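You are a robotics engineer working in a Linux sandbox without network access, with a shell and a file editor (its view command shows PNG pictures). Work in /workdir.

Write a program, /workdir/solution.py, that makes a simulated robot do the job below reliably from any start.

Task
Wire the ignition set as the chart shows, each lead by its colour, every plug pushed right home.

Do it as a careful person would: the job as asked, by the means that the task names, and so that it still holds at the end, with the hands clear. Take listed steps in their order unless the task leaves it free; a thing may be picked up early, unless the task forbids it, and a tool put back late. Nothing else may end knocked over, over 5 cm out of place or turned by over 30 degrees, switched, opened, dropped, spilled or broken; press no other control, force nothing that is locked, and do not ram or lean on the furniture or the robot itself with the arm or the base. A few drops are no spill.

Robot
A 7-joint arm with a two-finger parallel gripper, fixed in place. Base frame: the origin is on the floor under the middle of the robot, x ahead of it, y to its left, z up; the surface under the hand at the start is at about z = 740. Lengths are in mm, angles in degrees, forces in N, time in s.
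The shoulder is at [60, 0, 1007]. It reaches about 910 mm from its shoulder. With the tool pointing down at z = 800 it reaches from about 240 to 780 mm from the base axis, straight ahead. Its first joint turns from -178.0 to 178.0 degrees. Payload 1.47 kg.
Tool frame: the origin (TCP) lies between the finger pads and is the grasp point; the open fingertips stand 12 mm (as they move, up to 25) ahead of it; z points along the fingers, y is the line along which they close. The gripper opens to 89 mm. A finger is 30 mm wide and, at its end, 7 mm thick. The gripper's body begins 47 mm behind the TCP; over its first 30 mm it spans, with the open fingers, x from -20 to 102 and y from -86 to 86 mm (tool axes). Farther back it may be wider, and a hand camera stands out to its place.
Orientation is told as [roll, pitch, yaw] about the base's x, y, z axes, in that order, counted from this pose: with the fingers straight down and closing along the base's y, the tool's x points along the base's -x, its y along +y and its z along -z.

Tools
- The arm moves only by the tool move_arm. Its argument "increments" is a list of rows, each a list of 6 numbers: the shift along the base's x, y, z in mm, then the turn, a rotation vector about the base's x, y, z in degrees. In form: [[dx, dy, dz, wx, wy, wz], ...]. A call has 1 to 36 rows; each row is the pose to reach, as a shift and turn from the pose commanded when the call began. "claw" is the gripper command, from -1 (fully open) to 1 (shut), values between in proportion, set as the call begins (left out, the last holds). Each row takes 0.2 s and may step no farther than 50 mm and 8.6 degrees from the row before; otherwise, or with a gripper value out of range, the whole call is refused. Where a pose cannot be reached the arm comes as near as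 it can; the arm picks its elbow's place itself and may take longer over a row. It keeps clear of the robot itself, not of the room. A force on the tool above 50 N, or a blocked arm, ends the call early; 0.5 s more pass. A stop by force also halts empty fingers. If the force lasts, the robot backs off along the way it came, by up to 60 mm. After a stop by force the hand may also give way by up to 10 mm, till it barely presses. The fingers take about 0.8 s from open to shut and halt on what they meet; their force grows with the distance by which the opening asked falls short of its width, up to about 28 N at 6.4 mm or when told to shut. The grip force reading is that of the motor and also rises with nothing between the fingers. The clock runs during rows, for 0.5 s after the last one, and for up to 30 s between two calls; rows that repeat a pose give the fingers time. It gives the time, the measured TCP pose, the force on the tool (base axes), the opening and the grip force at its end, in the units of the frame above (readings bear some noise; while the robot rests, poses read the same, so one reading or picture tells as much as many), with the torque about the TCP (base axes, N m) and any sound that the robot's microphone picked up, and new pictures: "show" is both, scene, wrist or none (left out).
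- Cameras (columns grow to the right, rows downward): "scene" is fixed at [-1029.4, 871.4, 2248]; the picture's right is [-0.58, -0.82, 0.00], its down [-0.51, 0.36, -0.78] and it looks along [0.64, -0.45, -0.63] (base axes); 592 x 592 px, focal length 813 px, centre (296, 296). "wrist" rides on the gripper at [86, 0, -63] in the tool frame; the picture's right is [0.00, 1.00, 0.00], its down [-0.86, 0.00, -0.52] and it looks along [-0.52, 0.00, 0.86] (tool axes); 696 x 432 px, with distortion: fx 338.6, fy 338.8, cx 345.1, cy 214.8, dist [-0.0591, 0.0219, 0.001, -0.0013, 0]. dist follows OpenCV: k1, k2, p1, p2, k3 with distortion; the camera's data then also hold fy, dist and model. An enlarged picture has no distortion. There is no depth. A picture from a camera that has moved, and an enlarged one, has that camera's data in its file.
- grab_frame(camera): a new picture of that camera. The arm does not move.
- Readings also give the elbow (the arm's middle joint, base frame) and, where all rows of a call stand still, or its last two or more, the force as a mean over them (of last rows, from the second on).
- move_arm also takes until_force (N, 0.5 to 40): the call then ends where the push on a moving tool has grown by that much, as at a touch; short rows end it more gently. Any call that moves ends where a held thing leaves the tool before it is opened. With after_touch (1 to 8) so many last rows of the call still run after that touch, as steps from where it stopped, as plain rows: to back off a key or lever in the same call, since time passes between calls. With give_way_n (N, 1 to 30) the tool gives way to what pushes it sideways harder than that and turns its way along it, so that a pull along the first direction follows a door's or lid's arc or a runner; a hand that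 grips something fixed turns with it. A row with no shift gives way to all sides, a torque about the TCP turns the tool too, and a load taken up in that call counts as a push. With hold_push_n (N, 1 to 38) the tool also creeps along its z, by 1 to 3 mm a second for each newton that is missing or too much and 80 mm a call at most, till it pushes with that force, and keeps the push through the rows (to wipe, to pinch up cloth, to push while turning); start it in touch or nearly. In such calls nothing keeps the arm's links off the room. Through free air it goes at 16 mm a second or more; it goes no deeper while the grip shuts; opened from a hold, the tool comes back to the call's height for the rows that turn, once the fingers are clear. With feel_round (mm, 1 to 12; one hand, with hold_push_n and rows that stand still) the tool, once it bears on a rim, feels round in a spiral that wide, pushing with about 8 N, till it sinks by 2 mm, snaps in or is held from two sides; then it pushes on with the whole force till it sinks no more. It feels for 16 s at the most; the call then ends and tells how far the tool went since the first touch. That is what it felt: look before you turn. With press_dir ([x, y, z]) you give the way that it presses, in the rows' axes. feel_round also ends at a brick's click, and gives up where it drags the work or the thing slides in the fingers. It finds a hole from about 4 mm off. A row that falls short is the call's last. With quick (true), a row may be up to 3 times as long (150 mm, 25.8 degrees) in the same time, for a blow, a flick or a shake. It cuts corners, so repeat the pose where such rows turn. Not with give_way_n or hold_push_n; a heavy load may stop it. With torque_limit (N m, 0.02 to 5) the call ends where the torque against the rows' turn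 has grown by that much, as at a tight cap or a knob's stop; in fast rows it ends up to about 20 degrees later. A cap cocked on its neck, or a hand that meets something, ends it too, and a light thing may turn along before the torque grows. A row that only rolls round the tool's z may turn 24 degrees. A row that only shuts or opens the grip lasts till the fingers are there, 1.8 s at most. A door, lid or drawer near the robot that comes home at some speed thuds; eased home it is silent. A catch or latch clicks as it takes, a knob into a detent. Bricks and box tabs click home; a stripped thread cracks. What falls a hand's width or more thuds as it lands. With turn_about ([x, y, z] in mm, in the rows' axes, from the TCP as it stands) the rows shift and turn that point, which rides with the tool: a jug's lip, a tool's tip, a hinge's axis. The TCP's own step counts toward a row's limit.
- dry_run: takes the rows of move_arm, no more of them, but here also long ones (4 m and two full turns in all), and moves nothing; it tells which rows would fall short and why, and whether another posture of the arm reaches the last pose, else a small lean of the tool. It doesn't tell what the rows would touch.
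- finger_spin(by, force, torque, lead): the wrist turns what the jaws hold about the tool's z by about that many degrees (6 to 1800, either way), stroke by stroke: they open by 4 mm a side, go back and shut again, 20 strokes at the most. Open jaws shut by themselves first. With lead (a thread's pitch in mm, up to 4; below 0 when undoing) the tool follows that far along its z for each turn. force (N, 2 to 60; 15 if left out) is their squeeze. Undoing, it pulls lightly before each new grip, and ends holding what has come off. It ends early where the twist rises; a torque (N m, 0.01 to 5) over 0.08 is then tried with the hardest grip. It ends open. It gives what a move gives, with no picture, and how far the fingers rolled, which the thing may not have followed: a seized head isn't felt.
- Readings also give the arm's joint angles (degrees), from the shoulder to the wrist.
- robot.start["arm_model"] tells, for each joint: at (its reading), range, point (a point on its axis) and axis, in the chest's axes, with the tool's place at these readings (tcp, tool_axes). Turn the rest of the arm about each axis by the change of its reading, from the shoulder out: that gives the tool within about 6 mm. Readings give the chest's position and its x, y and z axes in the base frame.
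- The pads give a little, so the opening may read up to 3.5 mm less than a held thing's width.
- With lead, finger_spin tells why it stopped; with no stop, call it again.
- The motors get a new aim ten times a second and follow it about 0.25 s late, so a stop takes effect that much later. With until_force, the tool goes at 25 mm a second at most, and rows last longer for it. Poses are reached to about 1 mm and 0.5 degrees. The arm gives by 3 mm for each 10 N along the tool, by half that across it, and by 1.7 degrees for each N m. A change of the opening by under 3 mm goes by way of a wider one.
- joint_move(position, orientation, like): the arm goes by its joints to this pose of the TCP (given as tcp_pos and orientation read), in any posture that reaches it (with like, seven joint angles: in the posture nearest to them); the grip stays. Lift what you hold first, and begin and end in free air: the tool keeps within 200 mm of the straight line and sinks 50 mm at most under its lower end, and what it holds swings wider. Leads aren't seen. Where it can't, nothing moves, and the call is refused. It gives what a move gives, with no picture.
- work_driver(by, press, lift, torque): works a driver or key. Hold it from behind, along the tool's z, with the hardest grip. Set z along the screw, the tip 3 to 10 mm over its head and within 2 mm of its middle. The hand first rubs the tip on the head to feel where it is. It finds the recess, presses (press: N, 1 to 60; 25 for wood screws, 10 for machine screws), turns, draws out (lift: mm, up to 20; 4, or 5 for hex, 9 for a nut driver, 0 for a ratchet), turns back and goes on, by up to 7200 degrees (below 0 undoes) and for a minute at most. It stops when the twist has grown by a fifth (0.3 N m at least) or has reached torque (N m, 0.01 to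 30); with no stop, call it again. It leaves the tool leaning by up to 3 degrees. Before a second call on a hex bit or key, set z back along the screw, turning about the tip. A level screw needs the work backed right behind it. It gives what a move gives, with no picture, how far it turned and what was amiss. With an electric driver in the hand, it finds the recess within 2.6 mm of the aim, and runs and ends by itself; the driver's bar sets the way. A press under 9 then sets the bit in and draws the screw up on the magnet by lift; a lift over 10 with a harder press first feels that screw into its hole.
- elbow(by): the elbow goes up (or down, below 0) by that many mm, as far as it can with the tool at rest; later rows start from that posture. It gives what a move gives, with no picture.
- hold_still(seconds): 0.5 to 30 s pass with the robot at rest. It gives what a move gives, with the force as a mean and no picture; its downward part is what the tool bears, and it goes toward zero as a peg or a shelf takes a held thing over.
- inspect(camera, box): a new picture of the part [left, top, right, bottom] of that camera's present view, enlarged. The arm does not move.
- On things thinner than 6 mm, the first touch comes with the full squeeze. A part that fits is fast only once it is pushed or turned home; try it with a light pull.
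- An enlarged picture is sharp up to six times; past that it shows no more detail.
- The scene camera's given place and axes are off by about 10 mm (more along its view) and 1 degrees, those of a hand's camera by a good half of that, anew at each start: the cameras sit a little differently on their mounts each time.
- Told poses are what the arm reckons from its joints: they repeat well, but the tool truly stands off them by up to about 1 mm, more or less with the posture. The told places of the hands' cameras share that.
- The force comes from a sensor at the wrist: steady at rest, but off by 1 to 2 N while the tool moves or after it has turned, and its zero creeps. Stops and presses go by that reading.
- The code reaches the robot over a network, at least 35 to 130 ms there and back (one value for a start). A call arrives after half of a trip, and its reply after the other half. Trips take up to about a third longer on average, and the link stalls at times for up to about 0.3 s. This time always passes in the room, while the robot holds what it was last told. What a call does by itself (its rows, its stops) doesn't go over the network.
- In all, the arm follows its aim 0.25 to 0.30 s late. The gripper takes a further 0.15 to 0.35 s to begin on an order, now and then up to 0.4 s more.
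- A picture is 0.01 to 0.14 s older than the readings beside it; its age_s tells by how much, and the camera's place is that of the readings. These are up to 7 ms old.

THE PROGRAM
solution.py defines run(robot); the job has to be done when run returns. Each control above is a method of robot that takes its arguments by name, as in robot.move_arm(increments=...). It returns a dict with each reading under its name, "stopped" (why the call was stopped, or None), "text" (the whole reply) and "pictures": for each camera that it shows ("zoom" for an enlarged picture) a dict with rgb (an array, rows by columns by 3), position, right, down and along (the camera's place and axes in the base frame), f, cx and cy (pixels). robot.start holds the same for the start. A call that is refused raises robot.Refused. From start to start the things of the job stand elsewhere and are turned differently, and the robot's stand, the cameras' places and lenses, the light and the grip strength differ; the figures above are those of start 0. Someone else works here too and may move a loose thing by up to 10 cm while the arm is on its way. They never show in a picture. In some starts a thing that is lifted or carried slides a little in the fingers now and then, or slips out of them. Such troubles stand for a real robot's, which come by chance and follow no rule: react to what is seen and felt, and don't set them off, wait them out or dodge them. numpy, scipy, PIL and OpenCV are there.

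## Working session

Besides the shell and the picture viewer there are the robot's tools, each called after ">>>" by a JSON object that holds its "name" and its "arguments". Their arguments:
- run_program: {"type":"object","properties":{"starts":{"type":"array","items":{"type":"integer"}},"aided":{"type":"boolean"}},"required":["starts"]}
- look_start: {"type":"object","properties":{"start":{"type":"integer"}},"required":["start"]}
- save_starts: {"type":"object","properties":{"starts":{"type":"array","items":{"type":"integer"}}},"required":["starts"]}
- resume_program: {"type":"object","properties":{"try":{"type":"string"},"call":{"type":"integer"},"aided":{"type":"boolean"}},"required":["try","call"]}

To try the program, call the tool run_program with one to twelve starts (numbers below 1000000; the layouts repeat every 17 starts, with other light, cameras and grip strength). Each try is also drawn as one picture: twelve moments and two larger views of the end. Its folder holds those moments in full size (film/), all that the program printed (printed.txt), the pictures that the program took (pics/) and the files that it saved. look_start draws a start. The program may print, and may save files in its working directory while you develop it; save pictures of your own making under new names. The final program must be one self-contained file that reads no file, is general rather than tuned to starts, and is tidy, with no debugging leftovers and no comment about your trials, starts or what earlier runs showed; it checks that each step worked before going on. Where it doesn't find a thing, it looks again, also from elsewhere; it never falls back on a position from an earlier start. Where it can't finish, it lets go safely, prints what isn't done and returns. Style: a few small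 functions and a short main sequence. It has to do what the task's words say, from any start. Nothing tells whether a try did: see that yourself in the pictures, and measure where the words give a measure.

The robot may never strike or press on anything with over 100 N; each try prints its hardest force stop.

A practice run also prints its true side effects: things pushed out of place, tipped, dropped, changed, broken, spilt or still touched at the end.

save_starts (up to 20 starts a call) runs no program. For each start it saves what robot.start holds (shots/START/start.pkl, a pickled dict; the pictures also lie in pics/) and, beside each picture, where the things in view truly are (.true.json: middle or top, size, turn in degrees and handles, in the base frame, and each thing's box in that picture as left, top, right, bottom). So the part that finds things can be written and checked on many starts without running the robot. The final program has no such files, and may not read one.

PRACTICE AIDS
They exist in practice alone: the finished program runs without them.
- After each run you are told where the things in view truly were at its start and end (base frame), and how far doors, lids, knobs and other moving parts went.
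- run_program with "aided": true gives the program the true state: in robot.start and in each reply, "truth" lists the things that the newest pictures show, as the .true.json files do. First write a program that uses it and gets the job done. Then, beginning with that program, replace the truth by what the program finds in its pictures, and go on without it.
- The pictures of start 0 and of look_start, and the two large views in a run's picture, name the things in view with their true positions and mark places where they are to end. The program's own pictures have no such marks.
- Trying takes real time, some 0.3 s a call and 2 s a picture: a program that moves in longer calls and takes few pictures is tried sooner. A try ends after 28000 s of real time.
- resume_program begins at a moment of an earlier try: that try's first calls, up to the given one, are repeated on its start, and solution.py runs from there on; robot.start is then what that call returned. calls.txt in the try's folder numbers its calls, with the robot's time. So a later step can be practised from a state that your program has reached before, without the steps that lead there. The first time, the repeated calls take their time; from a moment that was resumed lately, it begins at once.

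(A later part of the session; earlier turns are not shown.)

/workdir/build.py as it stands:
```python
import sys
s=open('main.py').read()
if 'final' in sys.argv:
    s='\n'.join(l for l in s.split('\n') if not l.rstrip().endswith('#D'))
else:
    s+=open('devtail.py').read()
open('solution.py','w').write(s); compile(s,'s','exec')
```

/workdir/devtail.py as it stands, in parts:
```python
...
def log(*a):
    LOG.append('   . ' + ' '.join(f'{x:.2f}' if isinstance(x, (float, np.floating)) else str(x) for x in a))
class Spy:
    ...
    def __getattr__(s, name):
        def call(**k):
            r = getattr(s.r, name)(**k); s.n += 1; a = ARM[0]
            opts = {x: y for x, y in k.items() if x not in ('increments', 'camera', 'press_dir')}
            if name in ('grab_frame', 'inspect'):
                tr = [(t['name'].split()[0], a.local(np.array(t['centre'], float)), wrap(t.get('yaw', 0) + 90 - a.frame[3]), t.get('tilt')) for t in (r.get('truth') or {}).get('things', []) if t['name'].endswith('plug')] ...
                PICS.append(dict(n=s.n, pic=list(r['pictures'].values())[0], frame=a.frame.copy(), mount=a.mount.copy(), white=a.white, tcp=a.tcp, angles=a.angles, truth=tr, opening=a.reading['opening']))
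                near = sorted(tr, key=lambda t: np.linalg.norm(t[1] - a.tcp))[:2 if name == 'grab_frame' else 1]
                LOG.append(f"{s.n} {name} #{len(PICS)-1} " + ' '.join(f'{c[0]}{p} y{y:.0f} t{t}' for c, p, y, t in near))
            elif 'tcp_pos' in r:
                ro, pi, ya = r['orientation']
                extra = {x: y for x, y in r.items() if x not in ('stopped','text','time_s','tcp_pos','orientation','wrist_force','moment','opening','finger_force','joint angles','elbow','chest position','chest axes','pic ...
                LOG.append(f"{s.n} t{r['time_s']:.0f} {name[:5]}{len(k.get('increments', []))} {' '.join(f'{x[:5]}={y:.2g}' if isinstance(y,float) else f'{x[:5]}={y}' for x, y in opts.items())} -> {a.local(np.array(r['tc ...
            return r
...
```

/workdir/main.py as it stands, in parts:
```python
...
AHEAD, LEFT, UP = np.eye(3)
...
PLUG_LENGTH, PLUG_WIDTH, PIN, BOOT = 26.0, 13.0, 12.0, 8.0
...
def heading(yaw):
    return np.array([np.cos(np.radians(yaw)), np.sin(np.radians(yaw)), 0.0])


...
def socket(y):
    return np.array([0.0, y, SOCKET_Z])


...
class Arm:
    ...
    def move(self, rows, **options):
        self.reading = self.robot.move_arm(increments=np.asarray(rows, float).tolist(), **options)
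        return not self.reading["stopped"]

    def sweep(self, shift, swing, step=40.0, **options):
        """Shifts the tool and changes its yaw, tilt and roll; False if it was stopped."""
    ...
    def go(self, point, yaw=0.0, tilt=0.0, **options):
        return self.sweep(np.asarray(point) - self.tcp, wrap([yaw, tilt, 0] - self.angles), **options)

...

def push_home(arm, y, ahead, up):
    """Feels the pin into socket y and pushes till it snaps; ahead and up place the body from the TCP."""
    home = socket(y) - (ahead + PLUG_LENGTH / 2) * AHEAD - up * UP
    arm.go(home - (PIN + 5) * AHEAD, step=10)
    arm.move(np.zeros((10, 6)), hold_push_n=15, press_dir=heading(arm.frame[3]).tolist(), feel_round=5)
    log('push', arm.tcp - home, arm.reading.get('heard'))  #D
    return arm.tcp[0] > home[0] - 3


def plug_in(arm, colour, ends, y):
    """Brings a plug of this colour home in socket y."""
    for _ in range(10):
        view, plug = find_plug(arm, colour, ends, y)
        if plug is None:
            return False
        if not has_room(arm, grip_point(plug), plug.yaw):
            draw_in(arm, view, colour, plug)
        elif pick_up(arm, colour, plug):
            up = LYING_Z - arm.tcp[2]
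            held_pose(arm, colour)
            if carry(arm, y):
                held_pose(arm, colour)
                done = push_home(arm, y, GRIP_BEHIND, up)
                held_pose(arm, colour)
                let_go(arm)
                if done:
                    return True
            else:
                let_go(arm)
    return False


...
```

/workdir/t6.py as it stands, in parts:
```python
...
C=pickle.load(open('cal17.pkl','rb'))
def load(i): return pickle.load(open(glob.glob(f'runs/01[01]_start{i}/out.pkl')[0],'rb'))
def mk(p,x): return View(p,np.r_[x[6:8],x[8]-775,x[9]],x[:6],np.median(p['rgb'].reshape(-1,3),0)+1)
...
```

```bash
cd /workdir && sed -n 1,135p runs/012_start3/log.txt | grep -v 'blob' | cut -c1-230
```

```text
1 t1 move_3 claw=-1 -> [517.6 17. 1100.1] y0 t-0 F[0 0 0] o88.7 J[95 -28 -73 98 -26 91 -156] {"joints allow a turn about the tool's z of": [350.0, -40.0]}
2 t3 move_5 -> [399.9 0. 1059.8] y-0 t25 F[0 0 0] o88.7 J[57 -65 -35 146 -48 74 -140] {"joints allow a turn about the tool's z of": [360.0, -50.0]}
3 t5 move_5 -> [400.4 -0.6 900.1] y0 t25 F[0 0 0] o88.7 J[52 -61 -58 164 -71 52 -133] {"joints allow a turn about the tool's z of": [360.0, -40.0]}
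4 grab_frame #0 b[442. 280. 747.] y23 t90 y[464. -282. 746.] y-20 t90
   . adjust [6] [439.1 54. 0. 0.2 -0. -0.1 0.2 0. 0.2 0.3] 0.05
5 t7 move_6 -> [-25.3 -99.9 880.3] y-25 t0 F[0 0 0] o88.7 J[68 -44 -70 144 -47 64 -126] {"joints allow a turn about the tool's z of": [330.0, -60.0]}
6 grab_frame #1 y[23.4 -336.1 746. ] y-20 t90 g[108.5 -327.5 746. ] y-7 t90
   . adjust [6, 5] [444.2 48.6 -0.5 0. -4.9 2.2 4.5 0. -0. 0.4] 0.08
7 t10 move_4 -> [-35. -99.5 835.5] y-25 t20 F[0 0 0] o88.7 J[56 -41 -70 160 -77 42 -106] {"joints allow a turn about the tool's z of": [360.0, -70.0]}
8 grab_frame #2 y[19.8 -330.6 746.5] y-20 t90 g[104.8 -321.6 746.5] y-7 t90
   . adjust [6, 5, 3] [443.9 47.4 0.9 0. -6.1 2.6 3.4 -0.1 0. 0.4] 0.08
9 t12 move_5 -> [-49.6 -0.4 804.6] y0 t0 F[0 0 0] o88.7 J[87 -40 -83 151 -56 51 -132] {"joints allow a turn about the tool's z of": [340.0, -50.0]}
10 grab_frame #3 b[-1.8 232.6 746.1] y23 t90 b[-21.7 280.6 745.1] y23 t90
   . adjust [6, 5, 3, 5] [444.4 49.9 -0.6 0.4 -4.1 0.9 4.9 -0.4 0.2 0.2] 0.15
11 t16 move_6 -> [-50.7 160. 805. ] y-0 t-0 F[0 0 0] o88.7 J[127 -34 -96 141 -49 47 -113] {"joints allow a turn about the tool's z of": [320.0, -70.0]}
12 grab_frame #4 b[-0.9 230.1 747.6] y23 t90 b[-20.6 278.2 746.6] y23 t90
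   . adjust [6, 5, 3, 5, 4] [444.5 49.5 -0.5 0.2 -4.1 1. 5. -0.4 0.1 0.3] 0.18
13 t19 move_5 -> [-29.7 140. 840.1] y20 t20 F[0 0 0] o88.7 J[101 -32 -79 152 -72 32 -119] {"joints allow a turn about the tool's z of": [330.0, -60.0]}
14 grab_frame #5 b[-1.6 230.5 747.5] y23 t90 b[-21.5 278.6 746.5] y23 t90
   . adjust [6, 5, 3, 5, 4, 3] [444.9 49.2 -0.4 0.2 -4. 1.4 5. -0.4 0.1 0.3] 0.21
15 t22 move_8 -> [-20.1 139.1 879.6] y-25 t-0 F[0 0 0] o88.7 J[111 -29 -80 135 -35 55 -101] {"joints allow a turn about the tool's z of": [300.0, -90.0]}
16 grab_frame #6 b[-2.1 230.8 747.4] y23 t90 b[-21.9 278.9 746.4] y23 t90
   . adjust [6, 5, 3, 5, 4, 3, 6] [444.5 48.7 -0.5 0.1 -4.5 1.6 5. -0.2 0. 0.3] 0.24
17 t26 move_7 -> [-10.4 0.2 1050. ] y0 t30 F[0 0 0] o88.7 J[72 -64 -41 145 -60 73 -126] {"joints allow a turn about the tool's z of": [360.0, -50.0]}
18 grab_frame #7 b[-2. 231.3 747.5] y23 t90 b[-22. 279.3 746.5] y23 t90
   . chart [(('red', 'blue', 'blue', 'green', 'red', 'yellow', 'yellow', 'green'), 66)]
19 t28 move_2 claw=-1 -> [-10.3 0.4 1050. ] y-0 t30 F[0 0 0] o88.7 J[72 -64 -41 145 -60 73 -126] {"joints allow a turn about the tool's z of": [360.0, -50.0]}
20 t31 move_10 -> [-29.3 319.8 1009.7] y0 t-10 F[0 0 0] o88.7 J[167 -28 -109 92 -18 84 -120] {"joints allow a turn about the tool's z of": [300.0, -80.0]}
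21 grab_frame #8 b[-22. 279.3 746.5] y23 t90 b[-2. 231.3 747.5] y23 t90
   . draw [-50.1 212.3 743. ] 23 [-1. 0.2 0. ] 60
22 t33 move_6 claw=0.51 -> [-50.5 212.9 850. ] y22 t-0 F[0 0 0] o22.0 J[133 -22 -94 135 -30 48 -142] {"joints allow a turn about the tool's z of": [330.0, -50.0]}
23 t35 move_5 -> [-50.5 211.5 787.3] y22 t-0 F[0 0 0] o22.0 J[150 -27 -113 136 -41 40 -135] {"joints allow a turn about the tool's z of": [320.0, -50.0]}
24 t38 move_14 until=4 -> [-49.9 213.4 765.5] y23 t0 F[0 0 0] o22.0 J[155 -30 -119 136 -45 38 -132] STOP stopped in row 14: the force on the tool changed by as much as was ask {"joints allow a turn about the tool's z of": [320.0, 
25 t39 move_2 -> [-50. 213.2 765.6] y23 t0 F[0 0 0] o22.0 J[155 -30 -119 136 -45 38 -132] {"joints allow a turn about the tool's z of": [320.0, -50.0]}
26 t41 move_4 claw=1 -> [-50. 213.2 765.6] y23 t0 F[0 0 0] o3.6 J[155 -30 -119 136 -45 38 -132] {"joints allow a turn about the tool's z of": [320.0, -50.0]}
27 t42 move_2 -> [-50. 213.1 773.8] y23 t0 F[0 0 0] o3.6 J[153 -29 -117 136 -44 39 -134] {"joints allow a turn about the tool's z of": [320.0, -50.0]}
28 t46 move_8 until=6 -> [-108.6 226.4 773.9] y23 t0 F[0 0 0] o3.6 J[152 -24 -111 143 -41 35 -128] {"joints allow a turn about the tool's z of": [320.0, -60.0]}
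29 t48 move_4 claw=0.46 -> [-108.5 226.4 774. ] y23 t0 F[0 0 0] o24.5 J[152 -24 -111 143 -41 35 -128] {"joints allow a turn about the tool's z of": [320.0, -60.0]}
30 t49 move_3 -> [-107.8 227. 850. ] y23 t0 F[0 0 0] o24.5 J[125 -22 -80 142 -31 47 -135] {"joints allow a turn about the tool's z of": [330.0, -60.0]}
31 t51 move_2 claw=-1 -> [-107.7 226.4 860.2] y23 t0 F[0 0 0] o88.4 J[122 -24 -76 141 -31 49 -134] {"joints allow a turn about the tool's z of": [330.0, -60.0]}
32 t52 move_6 -> [-30.6 320.3 1008.8] y-0 t-10 F[0 0 0] o88.4 J[167 -29 -109 92 -19 84 -120] {"joints allow a turn about the tool's z of": [300.0, -80.0]}
33 grab_frame #9 b[-27. 279.3 746.5] y12 t90 b[-56. 244.4 746.5] y27 t90
34 t55 move_6 -> [-61.9 243.2 850.1] y26 t-0 F[0 0 0] o88.4 J[142 -23 -98 133 -30 48 -142] {"joints allow a turn about the tool's z of": [330.0, -50.0]}
35 grab_frame #10 b[-56. 244.4 746.5] y27 t90 b[-27. 279.3 746.5] y12 t90
36 t57 move_4 claw=0.39 -> [-61.5 243.2 850.4] y26 t-0 F[0 0 0] o26.8 J[142 -23 -98 132 -30 48 -142] {"joints allow a turn about the tool's z of": [330.0, -50.0]}
37 t59 move_5 -> [-60.3 242.6 786.6] y26 t-0 F[0 0 0] o26.8 J[157 -29 -116 134 -41 41 -135] {"joints allow a turn about the tool's z of": [320.0, -50.0]}
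38 t62 move_12 until=4 -> [-60.1 243. 766.8] y26 t-0 F[0 0 0] o26.8 J[161 -31 -120 133 -45 39 -132] {"joints allow a turn about the tool's z of": [310.0, -50.0]}
39 t64 move_4 claw=1 -> [-60.1 243. 766.8] y26 t0 F[0 0 0] o13.1 J[161 -31 -120 133 -45 39 -132] {"joints allow a turn about the tool's z of": [310.0, -50.0]}
40 inspect #11 b[-56. 245.4 747.5] y26 t90
   . held [15.2 -26.8 -12.6] side [-0.9 1.9 0. ] err -0.27 0.85 ext [-9. 23.9]
41 t66 move_5 -> [-60.4 243.3 812.1] y26 t-0 F[0 0 0] o13.1 J[152 -26 -110 133 -37 44 -138] {"joints allow a turn about the tool's z of": [320.0, -50.0]}
42 t68 move_5 -> [-75.3 243.2 811.9] y0 t0 F[0 0 0] o12.8 J[154 -19 -111 137 -29 40 -116] {"joints allow a turn about the tool's z of": [300.0, -80.0]}
43 t70 move_6 -> [-74.6 141.7 812.1] y-0 t-0 F[0 0 0] o12.8 J[109 -16 -80 149 -26 37 -129] {"joints allow a turn about the tool's z of": [320.0, -70.0]}
44 t71 move_3 -> [-44.9 142.2 811.9] y-0 t0 F[0 0 0] o12.8 J[124 -13 -96 144 -22 36 -134] {"joints allow a turn about the tool's z of": [320.0, -70.0]}
45 inspect #12 b[-40.2 142.4 792.5] y-0 t90
   . held [11.6 -23.8 -16.5] side [0. 2.3 0. ] err -0.32 0.89 ext [-8.7 22.1]
46 t72 move_3 -> [-34.8 142.2 795.2] y0 t-0 F[0 0 0] o12.8 J[137 -16 -110 142 -27 35 -132] {"joints allow a turn about the tool's z of": [320.0, -70.0]}
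47 t77 move_10 hold_=15 feel_=5 -> [-16.3 141.7 797.4] y0 t-3 F[-1 0 0] o12.8 J[141 -22 -114 136 -30 42 -131] STOP stopped in row 10: it sank and bears again, or is held from two sides; {"joints allow a turn about the tool's z of"
   . push [1.7 -0.3 2.1] snap
48 inspect #13 b[-13.2 141.3 777.5] y-0 t87
   . held [9.5 -23. -20. ] side [-0. 2.2 0. ] err -0.28 0.90 ext [-8.9 20. ]
49 t80 move_4 claw=0.46 -> [-16.3 141.7 797.4] y0 t-3 F[0 0 0] o23.9 J[141 -22 -114 136 -30 42 -131] {"joints allow a turn about the tool's z of": [320.0, -60.0]}
50 t81 move_3 -> [-16.3 141.5 850. ] y0 t-3 F[0 0 0] o23.9 J[126 -14 -98 135 -18 48 -139] {"joints allow a turn about the tool's z of": [320.0, -60.0]}
51 t82 move_2 claw=-1 -> [-16.1 141.3 860.1] y-0 t-3 F[0 0 0] o88.4 J[121 -13 -93 134 -16 50 -140] {"joints allow a turn about the tool's z of": [320.0, -60.0]}
52 t85 move_7 -> [-30. 319.9 1008.9] y0 t-10 F[0 0 0] o88.4 J[168 -27 -110 92 -17 84 -121] {"joints allow a turn about the tool's z of": [300.0, -80.0]}
53 grab_frame #14 b[-39. 275.4 746.5] y19 t90 b[-13.2 141.3 777.5] y-0 t87
54 t87 move_6 -> [-44.9 274.4 850.7] y20 t-0 F[0 0 0] o88.4 J[156 -26 -109 125 -32 51 -134] {"joints allow a turn about the tool's z of": [320.0, -60.0]}
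55 grab_frame #15 b[-39. 275.4 746.5] y19 t90 b[-13.2 141.3 777.5] y-0 t87
56 t90 move_4 claw=0.39 -> [-44.5 274.6 851.1] y20 t-0 F[0 0 0] o27.2 J[156 -26 -109 125 -32 51 -134] {"joints allow a turn about the tool's z of": [320.0, -60.0]}
57 t92 move_5 -> [-43.6 274.3 786.8] y19 t0 F[0 0 0] o27.2 J[164 -34 -119 126 -44 45 -124] {"joints allow a turn about the tool's z of": [300.0, -60.0]}
58 t95 move_12 until=4 -> [-43.6 274.5 766.2] y18 t0 F[0 0 0] o27.2 J[164 -39 -120 125 -50 45 -120] {"joints allow a turn about the tool's z of": [300.0, -60.0]}
59 t96 move_4 claw=1 -> [-43.6 274.5 766.1] y18 t0 F[0 0 0] o13.1 J[164 -39 -120 125 -50 45 -120] {"joints allow a turn about the tool's z of": [300.0, -60.0]}
60 inspect #16 b[-39. 276.4 747.5] y19 t90
   . held [13.4 -24.5 -16.2] side [-0.6 1.9 0. ] err -0.28 0.78 ext [-8.1 23.1]
61 t98 move_5 -> [-43.5 274.3 811.9] y18 t0 F[0 0 0] o13.1 J[158 -35 -112 125 -44 50 -124] {"joints allow a turn about the tool's z of": [310.0, -60.0]}
62 t100 move_4 -> [-75. 270.5 812.3] y-0 t0 F[0 0 0] o13.1 J[157 -28 -110 131 -39 45 -106] {"joints allow a turn about the tool's z of": [290.0, -80.0]}
63 t103 move_10 -> [-75.6 53.6 811.3] y-0 t-0 F[0 0 0] o13.1 J[89 -33 -76 154 -47 46 -128] {"joints allow a turn about the tool's z of": [330.0, -60.0]}
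64 t104 move_3 -> [-44.2 53.8 812.3] y-0 t0 F[0 0 0] o13.1 J[97 -30 -83 149 -45 44 -130] {"joints allow a turn about the tool's z of": [330.0, -60.0]}
65 inspect #17 b[-39.4 53.4 792.5] y-0 t90
   . held [12.5 -24. -15.4] side [0. 2.8 0. ] err -0.35 0.99 ext [-8.2 22.9]
66 t106 move_3 -> [-35.4 54.1 794.8] y-0 t0 F[0 0 0] o13.1 J[105 -28 -92 148 -46 41 -130] {"joints allow a turn about the tool's z of": [360.0, -60.0]}
67 t110 move_10 hold_=15 feel_=5 -> [-16.7 53.7 796.8] y-0 t-3 F[-1 0 1] o12.8 J[113 -30 -99 141 -43 47 -133] STOP stopped in row 10: it sank and bears again, or is held from two sides; {"joints allow a turn about the tool's z of"
   . push [1.3 -0.3 2.2] snap
68 inspect #18 b[-13.4 53.3 777.5] y-0 t87
   . held [10.8 -23.7 -18.7] side [0. 2.4 0. ] err -0.31 0.92 ext [-8.4 20.9]
69 t112 move_4 claw=0.46 -> [-16.7 53.7 796.8] y-0 t-3 F[0 0 0] o23.9 J[113 -30 -99 141 -43 46 -133] {"joints allow a turn about the tool's z of": [330.0, -50.0]}
70 t113 move_3 -> [-16.8 53.9 850.1] y-0 t-3 F[0 0 0] o23.9 J[100 -31 -83 140 -38 55 -136] {"joints allow a turn about the tool's z of": [330.0, -50.0]}
71 t115 move_2 claw=-1 -> [-16.6 54. 860.3] y-0 t-3 F[0 0 0] o88.7 J[98 -31 -80 139 -37 57 -136] {"joints allow a turn about the tool's z of": [330.0, -50.0]}
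72 t123 move_36 -> [-16.4 54. 860.3] y76 t-3 F[0 1 0] o88.7 J[46 -7 -29 143 -10 45 129] {"joints allow a turn about the tool's z of": [50.0, -340.0]}
73 t124 move_3 -> [-16.2 54. 860.4] y60 t-3 F[-1 0 0] o88.7 J[44 -7 -27 142 -8 46 143] {"joints allow a turn about the tool's z of": [30.0, -350.0]}
74 t127 move_12 -> [-30.7 -320.6 1009.9] y-0 t-10 F[0 0 1] o88.7 J[20 1 -55 108 -5 79 146] {"joints allow a turn about the tool's z of": [30.0, -320.0]}
75 grab_frame #19 y[18.9 -330.8 746.5] y-20 t90 y[0.8 -379.7 746.5] y-20 t90
   . draw [-36.1 -308.2 743. ] -4 [-1. 0.2 0. ] 80
76 t130 move_6 claw=0.51 -> [-35.6 -307.8 849.1] y-4 t-0 F[0 0 1] o21.6 J[17 7 -54 133 8 44 141] {"joints allow a turn about the tool's z of": [70.0, -320.0]}
77 t131 move_5 -> [-37. -308.3 787.1] y-4 t0 F[0 0 1] o21.6 J[13 18 -48 136 24 34 129] {"joints allow a turn about the tool's z of": [70.0, -320.0]}
78 t135 move_14 until=4 -> [-35.7 -307.9 765.6] y-4 t-0 F[0 1 1] o21.6 J[10 22 -44 135 29 33 126] STOP stopped in row 14: the force on the tool changed by as much as was ask {"joints allow a turn about the tool's z of": [70.0, -36
79 t136 move_2 -> [-35.7 -307.9 765.6] y-4 t-0 F[0 0 0] o21.6 J[10 22 -44 135 29 33 126] {"joints allow a turn about the tool's z of": [70.0, -360.0]}
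80 t138 move_4 claw=1 -> [-35.7 -307.9 765.5] y-4 t-0 F[0 0 0] o3.6 J[10 22 -44 135 29 33 126] {"joints allow a turn about the tool's z of": [70.0, -360.0]}
81 t139 move_2 -> [-35.5 -308. 774.2] y-4 t-0 F[0 0 0] o3.6 J[11 21 -46 135 28 34 127] {"joints allow a turn about the tool's z of": [70.0, -330.0]}
82 t143 move_9 until=6 -> [-114.3 -294.9 773.8] y-4 t-0 F[0 0 0] o3.6 J[17 8 -57 150 15 27 130] {"joints allow a turn about the tool's z of": [80.0, -310.0]}
83 t145 move_4 claw=0.46 -> [-114.2 -295. 773.8] y-4 t-0 F[0 0 0] o23.6 J[17 8 -57 150 15 27 130] {"joints allow a turn about the tool's z of": [80.0, -310.0]}
84 t146 move_3 -> [-114.5 -295. 850.4] y-4 t-0 F[0 0 0] o23.6 J[16 -16 -59 147 -20 44 156] {"joints allow a turn about the tool's z of": [20.0, -360.0]}
85 t148 move_2 claw=-1 -> [-114.6 -295.1 860.1] y-4 t-0 F[0 0 0] o88.7 J[14 -18 -57 146 -21 46 157] {"joints allow a turn about the tool's z of": [20.0, -360.0]}
86 t150 move_6 -> [-29.7 -320.3 1010.3] y0 t-10 F[0 0 0] o88.7 J[19 2 -54 108 -5 80 146] {"joints allow a turn about the tool's z of": [30.0, -320.0]}
87 grab_frame #20 y[-55.1 -304.6 746.5] y-8 t90 g[25.9 -303.8 746.5] y-3 t90
88 t152 move_6 -> [20.8 -302.6 849.5] y-3 t-0 F[0 0 0] o88.7 J[16 17 -50 124 18 47 138] {"joints allow a turn about the tool's z of": [60.0, -320.0]}
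89 grab_frame #21 g[25.9 -303.8 746.5] y-3 t90 y[-55.1 -304.6 746.5] y-8 t90
90 t155 move_4 claw=0.39 -> [20.8 -302.4 849.5] y-3 t-0 F[0 0 0] o27.2 J[16 17 -50 124 18 47 138] {"joints allow a turn about the tool's z of": [60.0, -320.0]}
91 t157 move_5 -> [22.1 -302.4 787. ] y-1 t-0 F[0 0 0] o27.2 J[11 25 -43 125 27 39 130] {"joints allow a turn about the tool's z of": [70.0, -360.0]}
92 t160 move_12 until=4 -> [21.2 -302.9 766.2] y-1 t-0 F[0 0 0] o27.2 J[9 28 -40 125 31 37 127] {"joints allow a turn about the tool's z of": [70.0, -360.0]}
93 t162 move_4 claw=1 -> [21.2 -302.9 766.2] y-1 t-0 F[0 0 0] o13.1 J[9 28 -40 125 31 37 127] {"joints allow a turn about the tool's z of": [70.0, -360.0]}
94 inspect #22 g[26. -302.8 747.5] y-1 t90
   . held [18.9 -27. -20.7] side [0. 1.9 0. ] err -0.17 0.71 ext [-4.1 24.4]
95 t164 move_5 -> [21.2 -302.8 812. ] y-1 t-0 F[0 0 0] o13.1 J[13 22 -46 125 24 42 132] {"joints allow a turn about the tool's z of": [70.0, -330.0]}
96 t165 move_5 -> [-75.2 -299.9 812.2] y-0 t0 F[1 0 0] o13.1 J[19 5 -58 143 7 34 136] {"joints allow a turn about the tool's z of": [80.0, -310.0]}
97 t169 move_14 -> [-74.4 17.8 811.4] y-0 t0 F[0 0 0] o12.8 J[-33 -17 49 159 23 35 175] {"joints allow a turn about the tool's z of": [30.0, -360.0]}
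98 t170 move_3 -> [-45.1 18.3 812. ] y-0 t-0 F[0 0 0] o12.8 J[-50 -14 64 153 21 35 175] {"joints allow a turn about the tool's z of": [30.0, -360.0]}
99 inspect #23 g[-40.4 18.4 792.5] y-0 t90
   . held [14.1 -23. -22.7] side [0. 1.7 0. ] err -0.12 0.38 ext [-4.6 23.9]
100 t172 move_4 -> [-34.7 17.7 794.9] y-0 t-0 F[0 0 0] o12.8 J[-70 -11 84 151 21 32 176] {"joints allow a turn about the tool's z of": [30.0, -360.0]}
101 t176 move_10 hold_=15 feel_=5 -> [-17.2 17.2 795.5] y-0 t-1 F[-2 0 1] o12.8 J[-88 -11 101 147 20 34 175] STOP stopped in row 10: it sank and bears again, or is held from two sides; {"joints allow a turn about the tool's z of":
   . push [0.8 -0.8 0.8] snap
102 inspect #24 g[-12.4 17.3 776.5] y-0 t89
```

View /workdir/runs/012_start3/film.png

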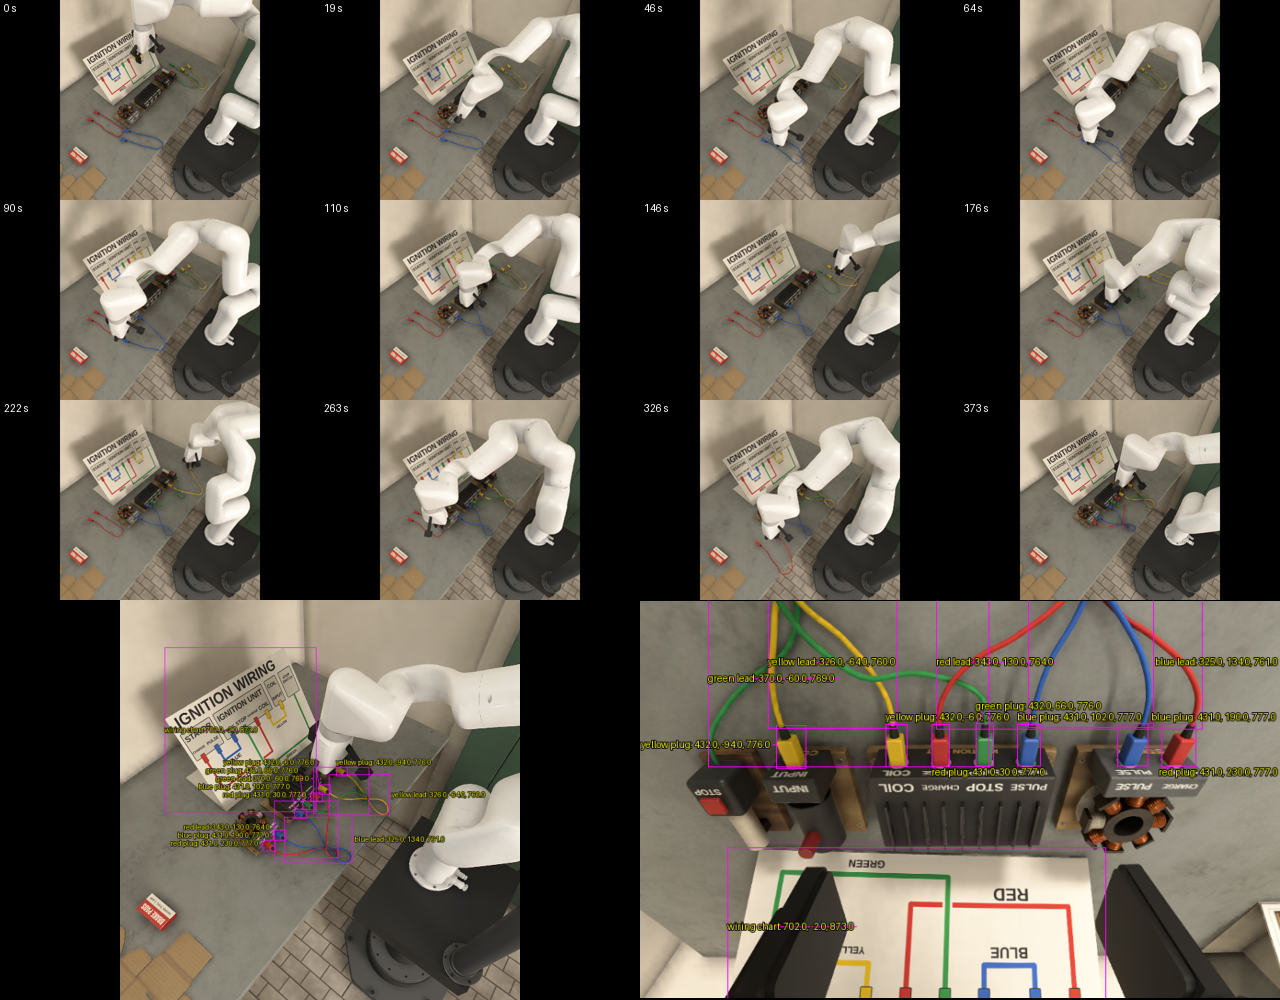

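```bash
cd /workdir && cat > show.py <<'E'
"""show.py RUN ncols scale idx... -> v/a.png"""
import sys,pickle,cv2,glob
import numpy as np
P=pickle.load(open(glob.glob('runs/'+sys.argv[1])[0]+'/out.pkl','rb')); nc=int(sys.argv[2]); sc=float(sys.argv[3])
ims=[]
for i in sys.argv[4:]:
    im=cv2.imdecode(P[int(i)]['pic']['rgb'],1)[::-1,::-1,::-1]; im=cv2.resize(im,None,fx=sc,fy=sc,interpolation=cv2.INTER_AREA); cv2.putText(im,i,(4,18),0,.6,(0,255,255),2); ims.append(im)
w=max(i.shape[1] for i in ims); h=max(i.shape[0] for i in ims)
W=np.zeros((h*((len(ims)+nc-1)//nc),w*nc,3),np.uint8)
for j,i in enumerate(ims): W[h*(j//nc):,w*(j%nc):][:i.shape[0],:i.shape[1]]=i
cv2.imwrite('v/a.png',W); print([i.shape for i in ims][:3])
E
python show.py 012_start3 4 0.6 11 12 13 22 23 24 28 29; sed -i "s/'pictures','truth')/'pictures','truth',\"joints allow a turn about the tool's z of\")/" devtail.py; grep -E 'STOP|push|draw' runs/012_start3/log.txt | cut -c1-150 | tail -22; grep -m3 -A12 'feel_round' runs/012_start3/calls.txt | head -5 | cut -c1-300
```

```text
[(260, 418, 3), (260, 418, 3), (260, 418, 3)]
   . draw [-50.1 212.3 743. ] 23 [-1. 0.2 0. ] 60
24 t38 move_14 until=4 -> [-49.9 213.4 765.5] y23 t0 F[0 0 0] o22.0 J[155 -30 -119 136 -45 38 -132] STOP stopped in row 14: the force on the tool chan
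47 t77 move_10 hold_=15 feel_=5 -> [-16.3 141.7 797.4] y0 t-3 F[-1 0 0] o12.8 J[141 -22 -114 136 -30 42 -131] STOP stopped in row 10: it sank and bear
   . push [1.7 -0.3 2.1] snap
67 t110 move_10 hold_=15 feel_=5 -> [-16.7 53.7 796.8] y-0 t-3 F[-1 0 1] o12.8 J[113 -30 -99 141 -43 47 -133] STOP stopped in row 10: it sank and bear
   . push [1.3 -0.3 2.2] snap
   . draw [-36.1 -308.2 743. ] -4 [-1. 0.2 0. ] 80
78 t135 move_14 until=4 -> [-35.7 -307.9 765.6] y-4 t-0 F[0 1 1] o21.6 J[10 22 -44 135 29 33 126] STOP stopped in row 14: the force on the tool change
101 t176 move_10 hold_=15 feel_=5 -> [-17.2 17.2 795.5] y-0 t-1 F[-2 0 1] o12.8 J[-88 -11 101 147 20 34 175] STOP stopped in row 10: it sank and bears
   . push [0.8 -0.8 0.8] snap
121 t208 move_10 hold_=15 feel_=5 -> [-17.3 -142.6 795.3] y0 t-1 F[-1 0 1] o13.1 J[-71 5 57 147 -9 32 173] STOP stopped in row 10: it sank and bears a
   . push [0.7 -0.6 1.1] snap
141 t242 move_10 hold_=15 feel_=5 -> [-15.5 -54.7 795.5] y-0 t-5 F[-7 0 1] o12.8 J[-108 -11 108 144 18 39 166] STOP stopped in row 10: it sank and bea
   . push [2.5 -0.7 1.1] snap
   . draw [7.8 253.9 743. ] -63 [-1. -0. 0.] 135
152 t268 move_14 until=4 -> [8.2 253.7 765.4] y-63 t0 F[0 0 1] o22.3 J[15 26 22 122 -17 35 -68] STOP stopped in row 14: the force on the tool changed 
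   . draw [-28.3 224.3 743. ] -7 [-1. 0.1 0. ] 135
164 t294 move_13 until=4 -> [-28. 224.8 765.8] y-7 t-0 F[0 0 0] o22.3 J[15 19 22 133 -14 30 -126] STOP stopped in row 13: the force on the tool change
187 t335 move_10 hold_=15 feel_=5 -> [-16.1 181.4 796.6] y-0 t-3 F[-1 0 0] o12.8 J[10 12 21 134 -7 38 -144] STOP stopped in row 10: it sank and bears 
   . push [1.9 -0.6 1.9] snap
207 t367 move_10 hold_=15 feel_=5 -> [-16.5 -18.4 796.6] y-0 t-2 F[-1 0 0] o12.8 J[4 1 0 147 0 34 -175] STOP stopped in row 10: it sank and bears agai
   . push [1.5 -0.4 2. ] snap
```

View /workdir/v/a.png

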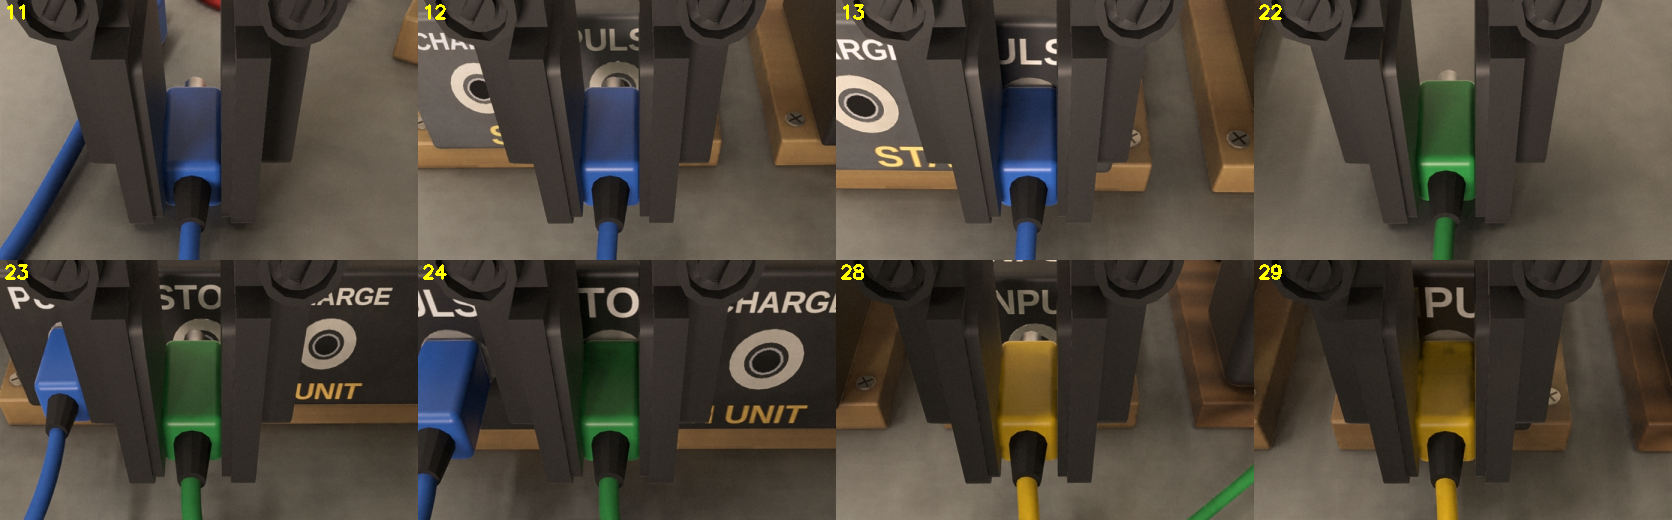

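```bash
cd /workdir && python - <<'E'
s=open('main.py').read()
a=s.index('def push_home'); b=s.index('def plug_in')
s=s[:a]+'''def press(arm):
    """Pushes straight at the faces till the tool bears; True if a plug snapped home."""
    arm.sweep(40 * AHEAD, np.zeros(3), step=1.5, until_force=18)
    return "snap" in str(arm.reading.get("heard"))


def push_home(arm, y, ahead, up):
    """Pushes the held plug into socket y; ahead and up place its body from the TCP."""
    home = socket(y) - (ahead + PLUG_LENGTH / 2) * AHEAD + (1 - up) * UP
    arm.go(home - (PIN + 4) * AHEAD, step=10)
    snapped = press(arm)
    log('push', arm.tcp - home, arm.reading.get('heard'))  #D
    if not snapped:
        arm.go(home - (PIN + 4) * AHEAD, step=10)
        arm.move(np.zeros((10, 6)), hold_push_n=15, press_dir=heading(arm.frame[3]).tolist(), feel_round=6)
        snapped = "snap" in str(arm.reading.get("heard"))
        log('feel', arm.tcp - home, arm.reading.get('heard'))  #D
    return snapped


'''+s[b:]
open('main.py','w').write(s)
E
python build.py
```

```text
(no output)
```

>>> {"name": "run_program", "arguments": {"starts": [0,5,7,8,12,14], "aided": true}}

```text
start 0: the program ran to its end; ended at 403 s after 239 calls; force stops 0; side effects: none; picture: runs/013_start0/film.png
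truly, at the start (base frame, mm): red lead middle [480.0, 258.0, 743.0]; red plug middle [578.0, 273.0, 746.0], turned -67.0 degrees; red plug middle [599.0, 225.0, 746.0], turned -67.0 degrees; blue lead middle [285.0, 221.0, 743.0]; blue plug middle [401.0, 249.0, 746.0], turned -89.0 degrees; blue plug middle [402.0, 197.0, 746.0], turned -89.0 degrees; yellow lead middle [327.0, -418.0, 743.0]; yellow plug middle [444.0, -394.0, 746.0], turned -91.0 degrees; yellow plug middle [443.0, -446.0, 746.0], turned -91.0 degrees; green lead middle [343.0, -306.0, 745.0]; brake pad box middle [480.0, 420.0, 749.0], turned 3.0 degrees; brown mailer right inner wall middle [348.0, 436.0, 741.0], turned to -0.0 degrees (shut 90.0, open 0.0); brown mailer right wall top middle [348.0, 470.0, 741.0], turned to -0.0 degrees (shut 90.0, open 0.0); brown mailer right back ear middle [430.0, 517.0, 741.0], turned to 0.0 degrees (shut 90.0, open 0.0); brown mailer right lid wing middle [512.0, 525.0, 741.0], turned to 0.0 degrees (shut 90.0, open 0.0); brown mailer right outer wall middle [348.0, 505.0, 741.0], turned to -0.0 degrees (shut 90.0, open 0.0)
truly, at the end (base frame, mm): red lead middle [294.0, 23.0, 764.0]; red plug middle [382.0, -70.0, 776.0], turned -90.0 degrees; red plug middle [382.0, 130.0, 776.0], turned -90.0 degrees; blue lead middle [275.0, 43.0, 756.0]; blue plug middle [382.0, 2.0, 776.0], turned -90.0 degrees; blue plug middle [382.0, 90.0, 776.0], turned -90.0 degrees; yellow lead middle [276.0, -165.0, 756.0]; yellow plug middle [382.0, -194.0, 776.0], turned -90.0 degrees; yellow plug middle [382.0, -106.0, 776.0], turned -90.0 degrees; green lead middle [332.0, -164.0, 761.0]; green plug middle [382.0, -34.0, 776.0], turned -90.0 degrees; wiring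 chart middle [708.0, -67.0, 873.0], turned -73.0 degrees
truly, parts that move: brown mailer right inner wall turns from 90 (shut) to 0 (open) degrees: -0 at the start, -0 to -0 on the way, -0 at the end; brown mailer right wall top turns from 90 (shut) to 0 (open) degrees: -0 at the start, -0 to -0 on the way, -0 at the end; brown mailer right back ear turns from 90 (shut) to 0 (open) degrees: 0 at the start, 0 to 0 on the way, 0 at the end; brown mailer right lid wing turns from 90 (shut) to 0 (open) degrees: 0 at the start, 0 to 0 on the way, 0 at the end; brown mailer right outer wall turns from 90 (shut) to 0 (open) degrees: -0 at the start, -0 to -0 on the way, -0 at the end; brown mailer right front ear turns from 90 (shut) to 0 (open) degrees: -0 at the start, -0 to -0 on the way, -0 at the end

start 5: the program ran to its end; ended at 282 s after 195 calls; force stops 0; side effects: none; picture: runs/013_start5/film.png
truly, at the start (base frame, mm): red lead middle [136.0, 736.0, 743.0]; red plug middle [240.0, 796.0, 746.0], turned -72.0 degrees; red plug middle [256.0, 746.0, 746.0], turned -72.0 degrees; blue lead middle [17.0, 523.0, 743.0]; blue plug middle [99.0, 610.0, 746.0], turned -56.0 degrees; blue plug middle [128.0, 567.0, 746.0], turned -56.0 degrees; yellow lead middle [501.0, 15.0, 743.0]; yellow plug middle [561.0, 118.0, 746.0], turned -43.0 degrees; yellow plug middle [600.0, 83.0, 746.0], turned -43.0 degrees; green lead middle [451.0, 150.0, 745.0]; green plug middle [567.0, 226.0, 746.0], turned -38.0 degrees
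truly, at the end (base frame, mm): red lead middle [136.0, 736.0, 743.0]; red plug middle [240.0, 796.0, 746.0], turned -72.0 degrees; red plug middle [256.0, 746.0, 746.0], turned -72.0 degrees; blue lead middle [160.0, 370.0, 758.0]; blue plug middle [269.0, 413.0, 776.0], turned -45.0 degrees; blue plug middle [206.0, 475.0, 776.0], turned -45.0 degrees; yellow lead middle [309.0, 223.0, 759.0]; yellow plug middle [407.0, 274.0, 776.0], turned -45.0 degrees; yellow plug middle [345.0, 336.0, 776.0], turned -45.0 degrees; green lead middle [340.0, 256.0, 769.0]; green plug middle [294.0, 387.0, 776.0], turned -45.0 degrees; wiring chart middle [451.0, 564.0, 873.0], turned -45.0 degrees
truly, parts that move: brown mailer right inner wall turns from 90 (shut) to 0 (open) degrees: -0 at the start, -0 to -0 on the way, -0 at the end; brown mailer right lid wing turns from 90 (shut) to 0 (open) degrees: 0 at the start, 0 to 0 on the way, 0 at the end; brown mailer right wall top turns from 90 (shut) to 0 (open) degrees: -0 at the start, -0 to -0 on the way, -0 at the end; brown mailer right outer wall turns from 90 (shut) to 0 (open) degrees: -0 at the start, -0 to -0 on the way, -0 at the end; brown mailer right back ear turns from 90 (shut) to 0 (open) degrees: 0 at the start, 0 to 0 on the way, 0 at the end
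Not done: red plug, socket 1 from the left.
Not done: red plug, socket 5 from the left.

start 7: the program ran to its end; ended at 408 s after 235 calls; force stops 0; side effects: none; picture: runs/013_start7/film.png
truly, at the start (base frame, mm): red lead middle [-57.0, 611.0, 742.0]; red plug middle [-10.0, 721.0, 746.0], turned -35.0 degrees; red plug middle [32.0, 691.0, 746.0], turned -35.0 degrees; blue lead middle [127.0, 674.0, 743.0]; blue plug middle [219.0, 751.0, 746.0], turned -63.0 degrees; blue plug middle [243.0, 705.0, 746.0], turned -63.0 degrees; yellow lead middle [613.0, 208.0, 743.0]; yellow plug middle [650.0, 322.0, 746.0], turned -31.0 degrees; yellow plug middle [695.0, 295.0, 746.0], turned -31.0 degrees; green lead middle [467.0, 240.0, 745.0]; green plug middle [581.0, 343.0, 746.0], turned -46.0 degrees
truly, at the end (base frame, mm): red lead middle [183.0, 441.0, 762.0]; red plug middle [319.0, 432.0, 776.0], turned -45.0 degrees; red plug middle [178.0, 574.0, 776.0], turned -45.0 degrees; blue lead middle [167.0, 433.0, 759.0]; blue plug middle [269.0, 483.0, 776.0], turned -45.0 degrees; blue plug middle [206.0, 546.0, 776.0], turned -45.0 degrees; yellow lead middle [305.0, 297.0, 758.0]; yellow plug middle [407.0, 345.0, 776.0], turned -45.0 degrees; yellow plug middle [345.0, 407.0, 776.0], turned -45.0 degrees; green lead middle [348.0, 355.0, 766.0]; green plug middle [294.0, 458.0, 776.0], turned -45.0 degrees; wiring chart middle [531.0, 677.0, 873.0], turned -38.0 degrees
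truly, parts that move: brown mailer right inner wall turns from 90 (shut) to 0 (open) degrees: -0 at the start, -0 to -0 on the way, -0 at the end; brown mailer right wall top turns from 90 (shut) to 0 (open) degrees: -0 at the start, -0 to -0 on the way, -0 at the end; brown mailer right outer wall turns from 90 (shut) to 0 (open) degrees: -0 at the start, -0 to -0 on the way, -0 at the end; brown mailer right back ear turns from 90 (shut) to 0 (open) degrees: 0 at the start, 0 to 0 on the way, 0 at the end; brown mailer right front ear turns from 90 (shut) to 0 (open) degrees: -0 at the start, -0 to -0 on the way, -0 at the end

start 8: the program ran to its end; ended at 550 s after 380 calls; force stops 0; side effects: none; picture: runs/013_start8/film.png
truly, at the start (base frame, mm): red lead middle [118.0, 470.0, 743.0]; red plug middle [206.0, 552.0, 746.0], turned -61.0 degrees; red plug middle [231.0, 508.0, 746.0], turned -63.0 degrees; blue lead middle [204.0, 501.0, 743.0]; blue plug middle [306.0, 566.0, 746.0], turned -70.0 degrees; blue plug middle [323.0, 516.0, 746.0], turned -69.0 degrees; yellow lead middle [684.0, -96.0, 743.0]; yellow plug middle [723.0, 17.0, 746.0], turned -31.0 degrees; yellow plug middle [767.0, -10.0, 746.0], turned -31.0 degrees; green lead middle [607.0, 22.0, 745.0]; green plug middle [734.0, 110.0, 746.0], turned -52.0 degrees
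truly, at the end (base frame, mm): red lead middle [129.0, 345.0, 742.0]; red plug middle [194.0, 433.0, 746.0], turned -53.0 degrees; red plug middle [219.0, 430.0, 746.0], turned -37.0 degrees; blue lead middle [301.0, 228.0, 759.0]; blue plug middle [410.0, 271.0, 776.0], turned -45.0 degrees; blue plug middle [348.0, 333.0, 776.0], turned -45.0 degrees; yellow lead middle [444.0, 86.0, 759.0]; yellow plug middle [549.0, 133.0, 776.0], turned -45.0 degrees; yellow plug middle [486.0, 194.0, 777.0], turned -43.0 degrees; green lead middle [489.0, 144.0, 766.0]; green plug middle [435.0, 246.0, 776.0], turned -45.0 degrees; wiring chart middle [643.0, 372.0, 873.0], turned -49.0 degrees
truly, parts that move: brown mailer right inner wall turns from 90 (shut) to 0 (open) degrees: -0 at the start, -0 to -0 on the way, -0 at the end; brown mailer right wall top turns from 90 (shut) to 0 (open) degrees: -0 at the start, -0 to -0 on the way, -0 at the end; brown mailer right outer wall turns from 90 (shut) to 0 (open) degrees: -0 at the start, -0 to -0 on the way, -0 at the end; brown mailer right back ear turns from 90 (shut) to 0 (open) degrees: 0 at the start, 0 to 0 on the way, 0 at the end; brown mailer right front ear turns from 90 (shut) to 0 (open) degrees: -0 at the start, -0 to -0 on the way, -0 at the end
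Not done: red plug, socket 1 from the left.
Not done: red plug, socket 5 from the left.

start 12: the program ran to its end; ended at 313 s after 186 calls; force stops 0; side effects: none; picture: runs/013_start12/film.png
truly, at the start (base frame, mm): red lead middle [117.0, 440.0, 742.0]; red plug middle [135.0, 559.0, 746.0], turned -21.0 degrees; red plug middle [184.0, 541.0, 746.0], turned -21.0 degrees; blue lead middle [215.0, 413.0, 743.0]; blue plug middle [267.0, 521.0, 746.0], turned -39.0 degrees; blue plug middle [308.0, 489.0, 746.0], turned -39.0 degrees; yellow lead middle [761.0, 142.0, 743.0]; yellow plug middle [842.0, 233.0, 746.0], turned -60.0 degrees; yellow plug middle [868.0, 188.0, 746.0], turned -60.0 degrees; green lead middle [627.0, 95.0, 745.0]; green plug middle [762.0, 188.0, 746.0], turned -50.0 degrees
truly, at the end (base frame, mm): red lead middle [326.0, 299.0, 763.0]; red plug middle [461.0, 291.0, 776.0], turned -45.0 degrees; red plug middle [320.0, 432.0, 776.0], turned -45.0 degrees; blue lead middle [308.0, 292.0, 759.0]; blue plug middle [410.0, 342.0, 776.0], turned -45.0 degrees; blue plug middle [348.0, 404.0, 776.0], turned -45.0 degrees; yellow lead middle [462.0, 219.0, 754.0]; yellow plug middle [500.0, 261.0, 746.0], turned -132.0 degrees; yellow plug middle [549.0, 203.0, 776.0], turned -45.0 degrees; green lead middle [464.0, 212.0, 755.0]; green plug middle [435.0, 316.0, 776.0], turned -45.0 degrees; wiring chart middle [662.0, 429.0, 873.0], turned -45.0 degrees
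truly, parts that move: brown mailer right inner wall turns from 90 (shut) to 0 (open) degrees: -0 at the start, -0 to -0 on the way, -0 at the end; brown mailer right wall top turns from 90 (shut) to 0 (open) degrees: -0 at the start, -0 to -0 on the way, -0 at the end; brown mailer right outer wall turns from 90 (shut) to 0 (open) degrees: -0 at the start, -0 to -0 on the way, -0 at the end; brown mailer right back ear turns from 90 (shut) to 0 (open) degrees: 0 at the start, 0 to 0 on the way, 0 at the end; brown mailer right front ear turns from 90 (shut) to 0 (open) degrees: -0 at the start, -0 to -0 on the way, -0 at the end; brown mailer right lid wing turns from 90 (shut) to 0 (open) degrees: 0 at the start, 0 to 0 on the way, 0 at the end
Not done: yellow plug, socket 6 from the left.

start 14: the program ran to its end; ended at 381 s after 223 calls; force stops 0; side effects: none; picture: runs/013_start14/film.png
truly, at the start (base frame, mm): red lead middle [272.0, 621.0, 742.0]; red plug middle [346.0, 709.0, 746.0], turned -43.0 degrees; red plug middle [384.0, 673.0, 746.0], turned -43.0 degrees; blue lead middle [311.0, 492.0, 742.0]; blue plug middle [319.0, 610.0, 747.0], turned -11.0 degrees; blue plug middle [370.0, 599.0, 746.0], turned -11.0 degrees; yellow lead middle [644.0, 49.0, 743.0]; yellow plug middle [725.0, 137.0, 746.0], turned -55.0 degrees; yellow plug middle [755.0, 94.0, 746.0], turned -55.0 degrees; green lead middle [638.0, 134.0, 746.0]; green plug middle [750.0, 234.0, 746.0], turned -52.0 degrees
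truly, at the end (base frame, mm): red lead middle [359.0, 336.0, 762.0]; red plug middle [496.0, 326.0, 776.0], turned -45.0 degrees; red plug middle [355.0, 468.0, 776.0], turned -45.0 degrees; blue lead middle [343.0, 327.0, 759.0]; blue plug middle [445.0, 377.0, 776.0], turned -45.0 degrees; blue plug middle [383.0, 439.0, 776.0], turned -45.0 degrees; yellow lead middle [487.0, 186.0, 757.0]; yellow plug middle [584.0, 239.0, 776.0], turned -45.0 degrees; yellow plug middle [522.0, 301.0, 776.0], turned -45.0 degrees; green lead middle [529.0, 228.0, 761.0]; green plug middle [471.0, 352.0, 776.0], turned -45.0 degrees; wiring chart middle [732.0, 499.0, 873.0], turned -37.0 degrees
truly, parts that move: brown mailer right inner wall turns from 90 (shut) to 0 (open) degrees: -0 at the start, -0 to -0 on the way, -0 at the end; brown mailer right wall top turns from 90 (shut) to 0 (open) degrees: -0 at the start, -0 to -0 on the way, -0 at the end; brown mailer right outer wall turns from 90 (shut) to 0 (open) degrees: -0 at the start, -0 to -0 on the way, -0 at the end; brown mailer right front ear turns from 90 (shut) to 0 (open) degrees: -0 at the start, -0 to -0 on the way, -0 at the end; brown mailer right back ear turns from 90 (shut) to 0 (open) degrees: 0 at the start, 0 to 0 on the way, 0 at the end; brown mailer right lid wing turns from 90 (shut) to 0 (open) degrees: 0 at the start, 0 to 0 on the way, 0 at the end; brown mailer back wall turns from 90 (shut) to 0 (open) degrees: -0 at the start, -0 to -0 on the way, -0 at the end
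```

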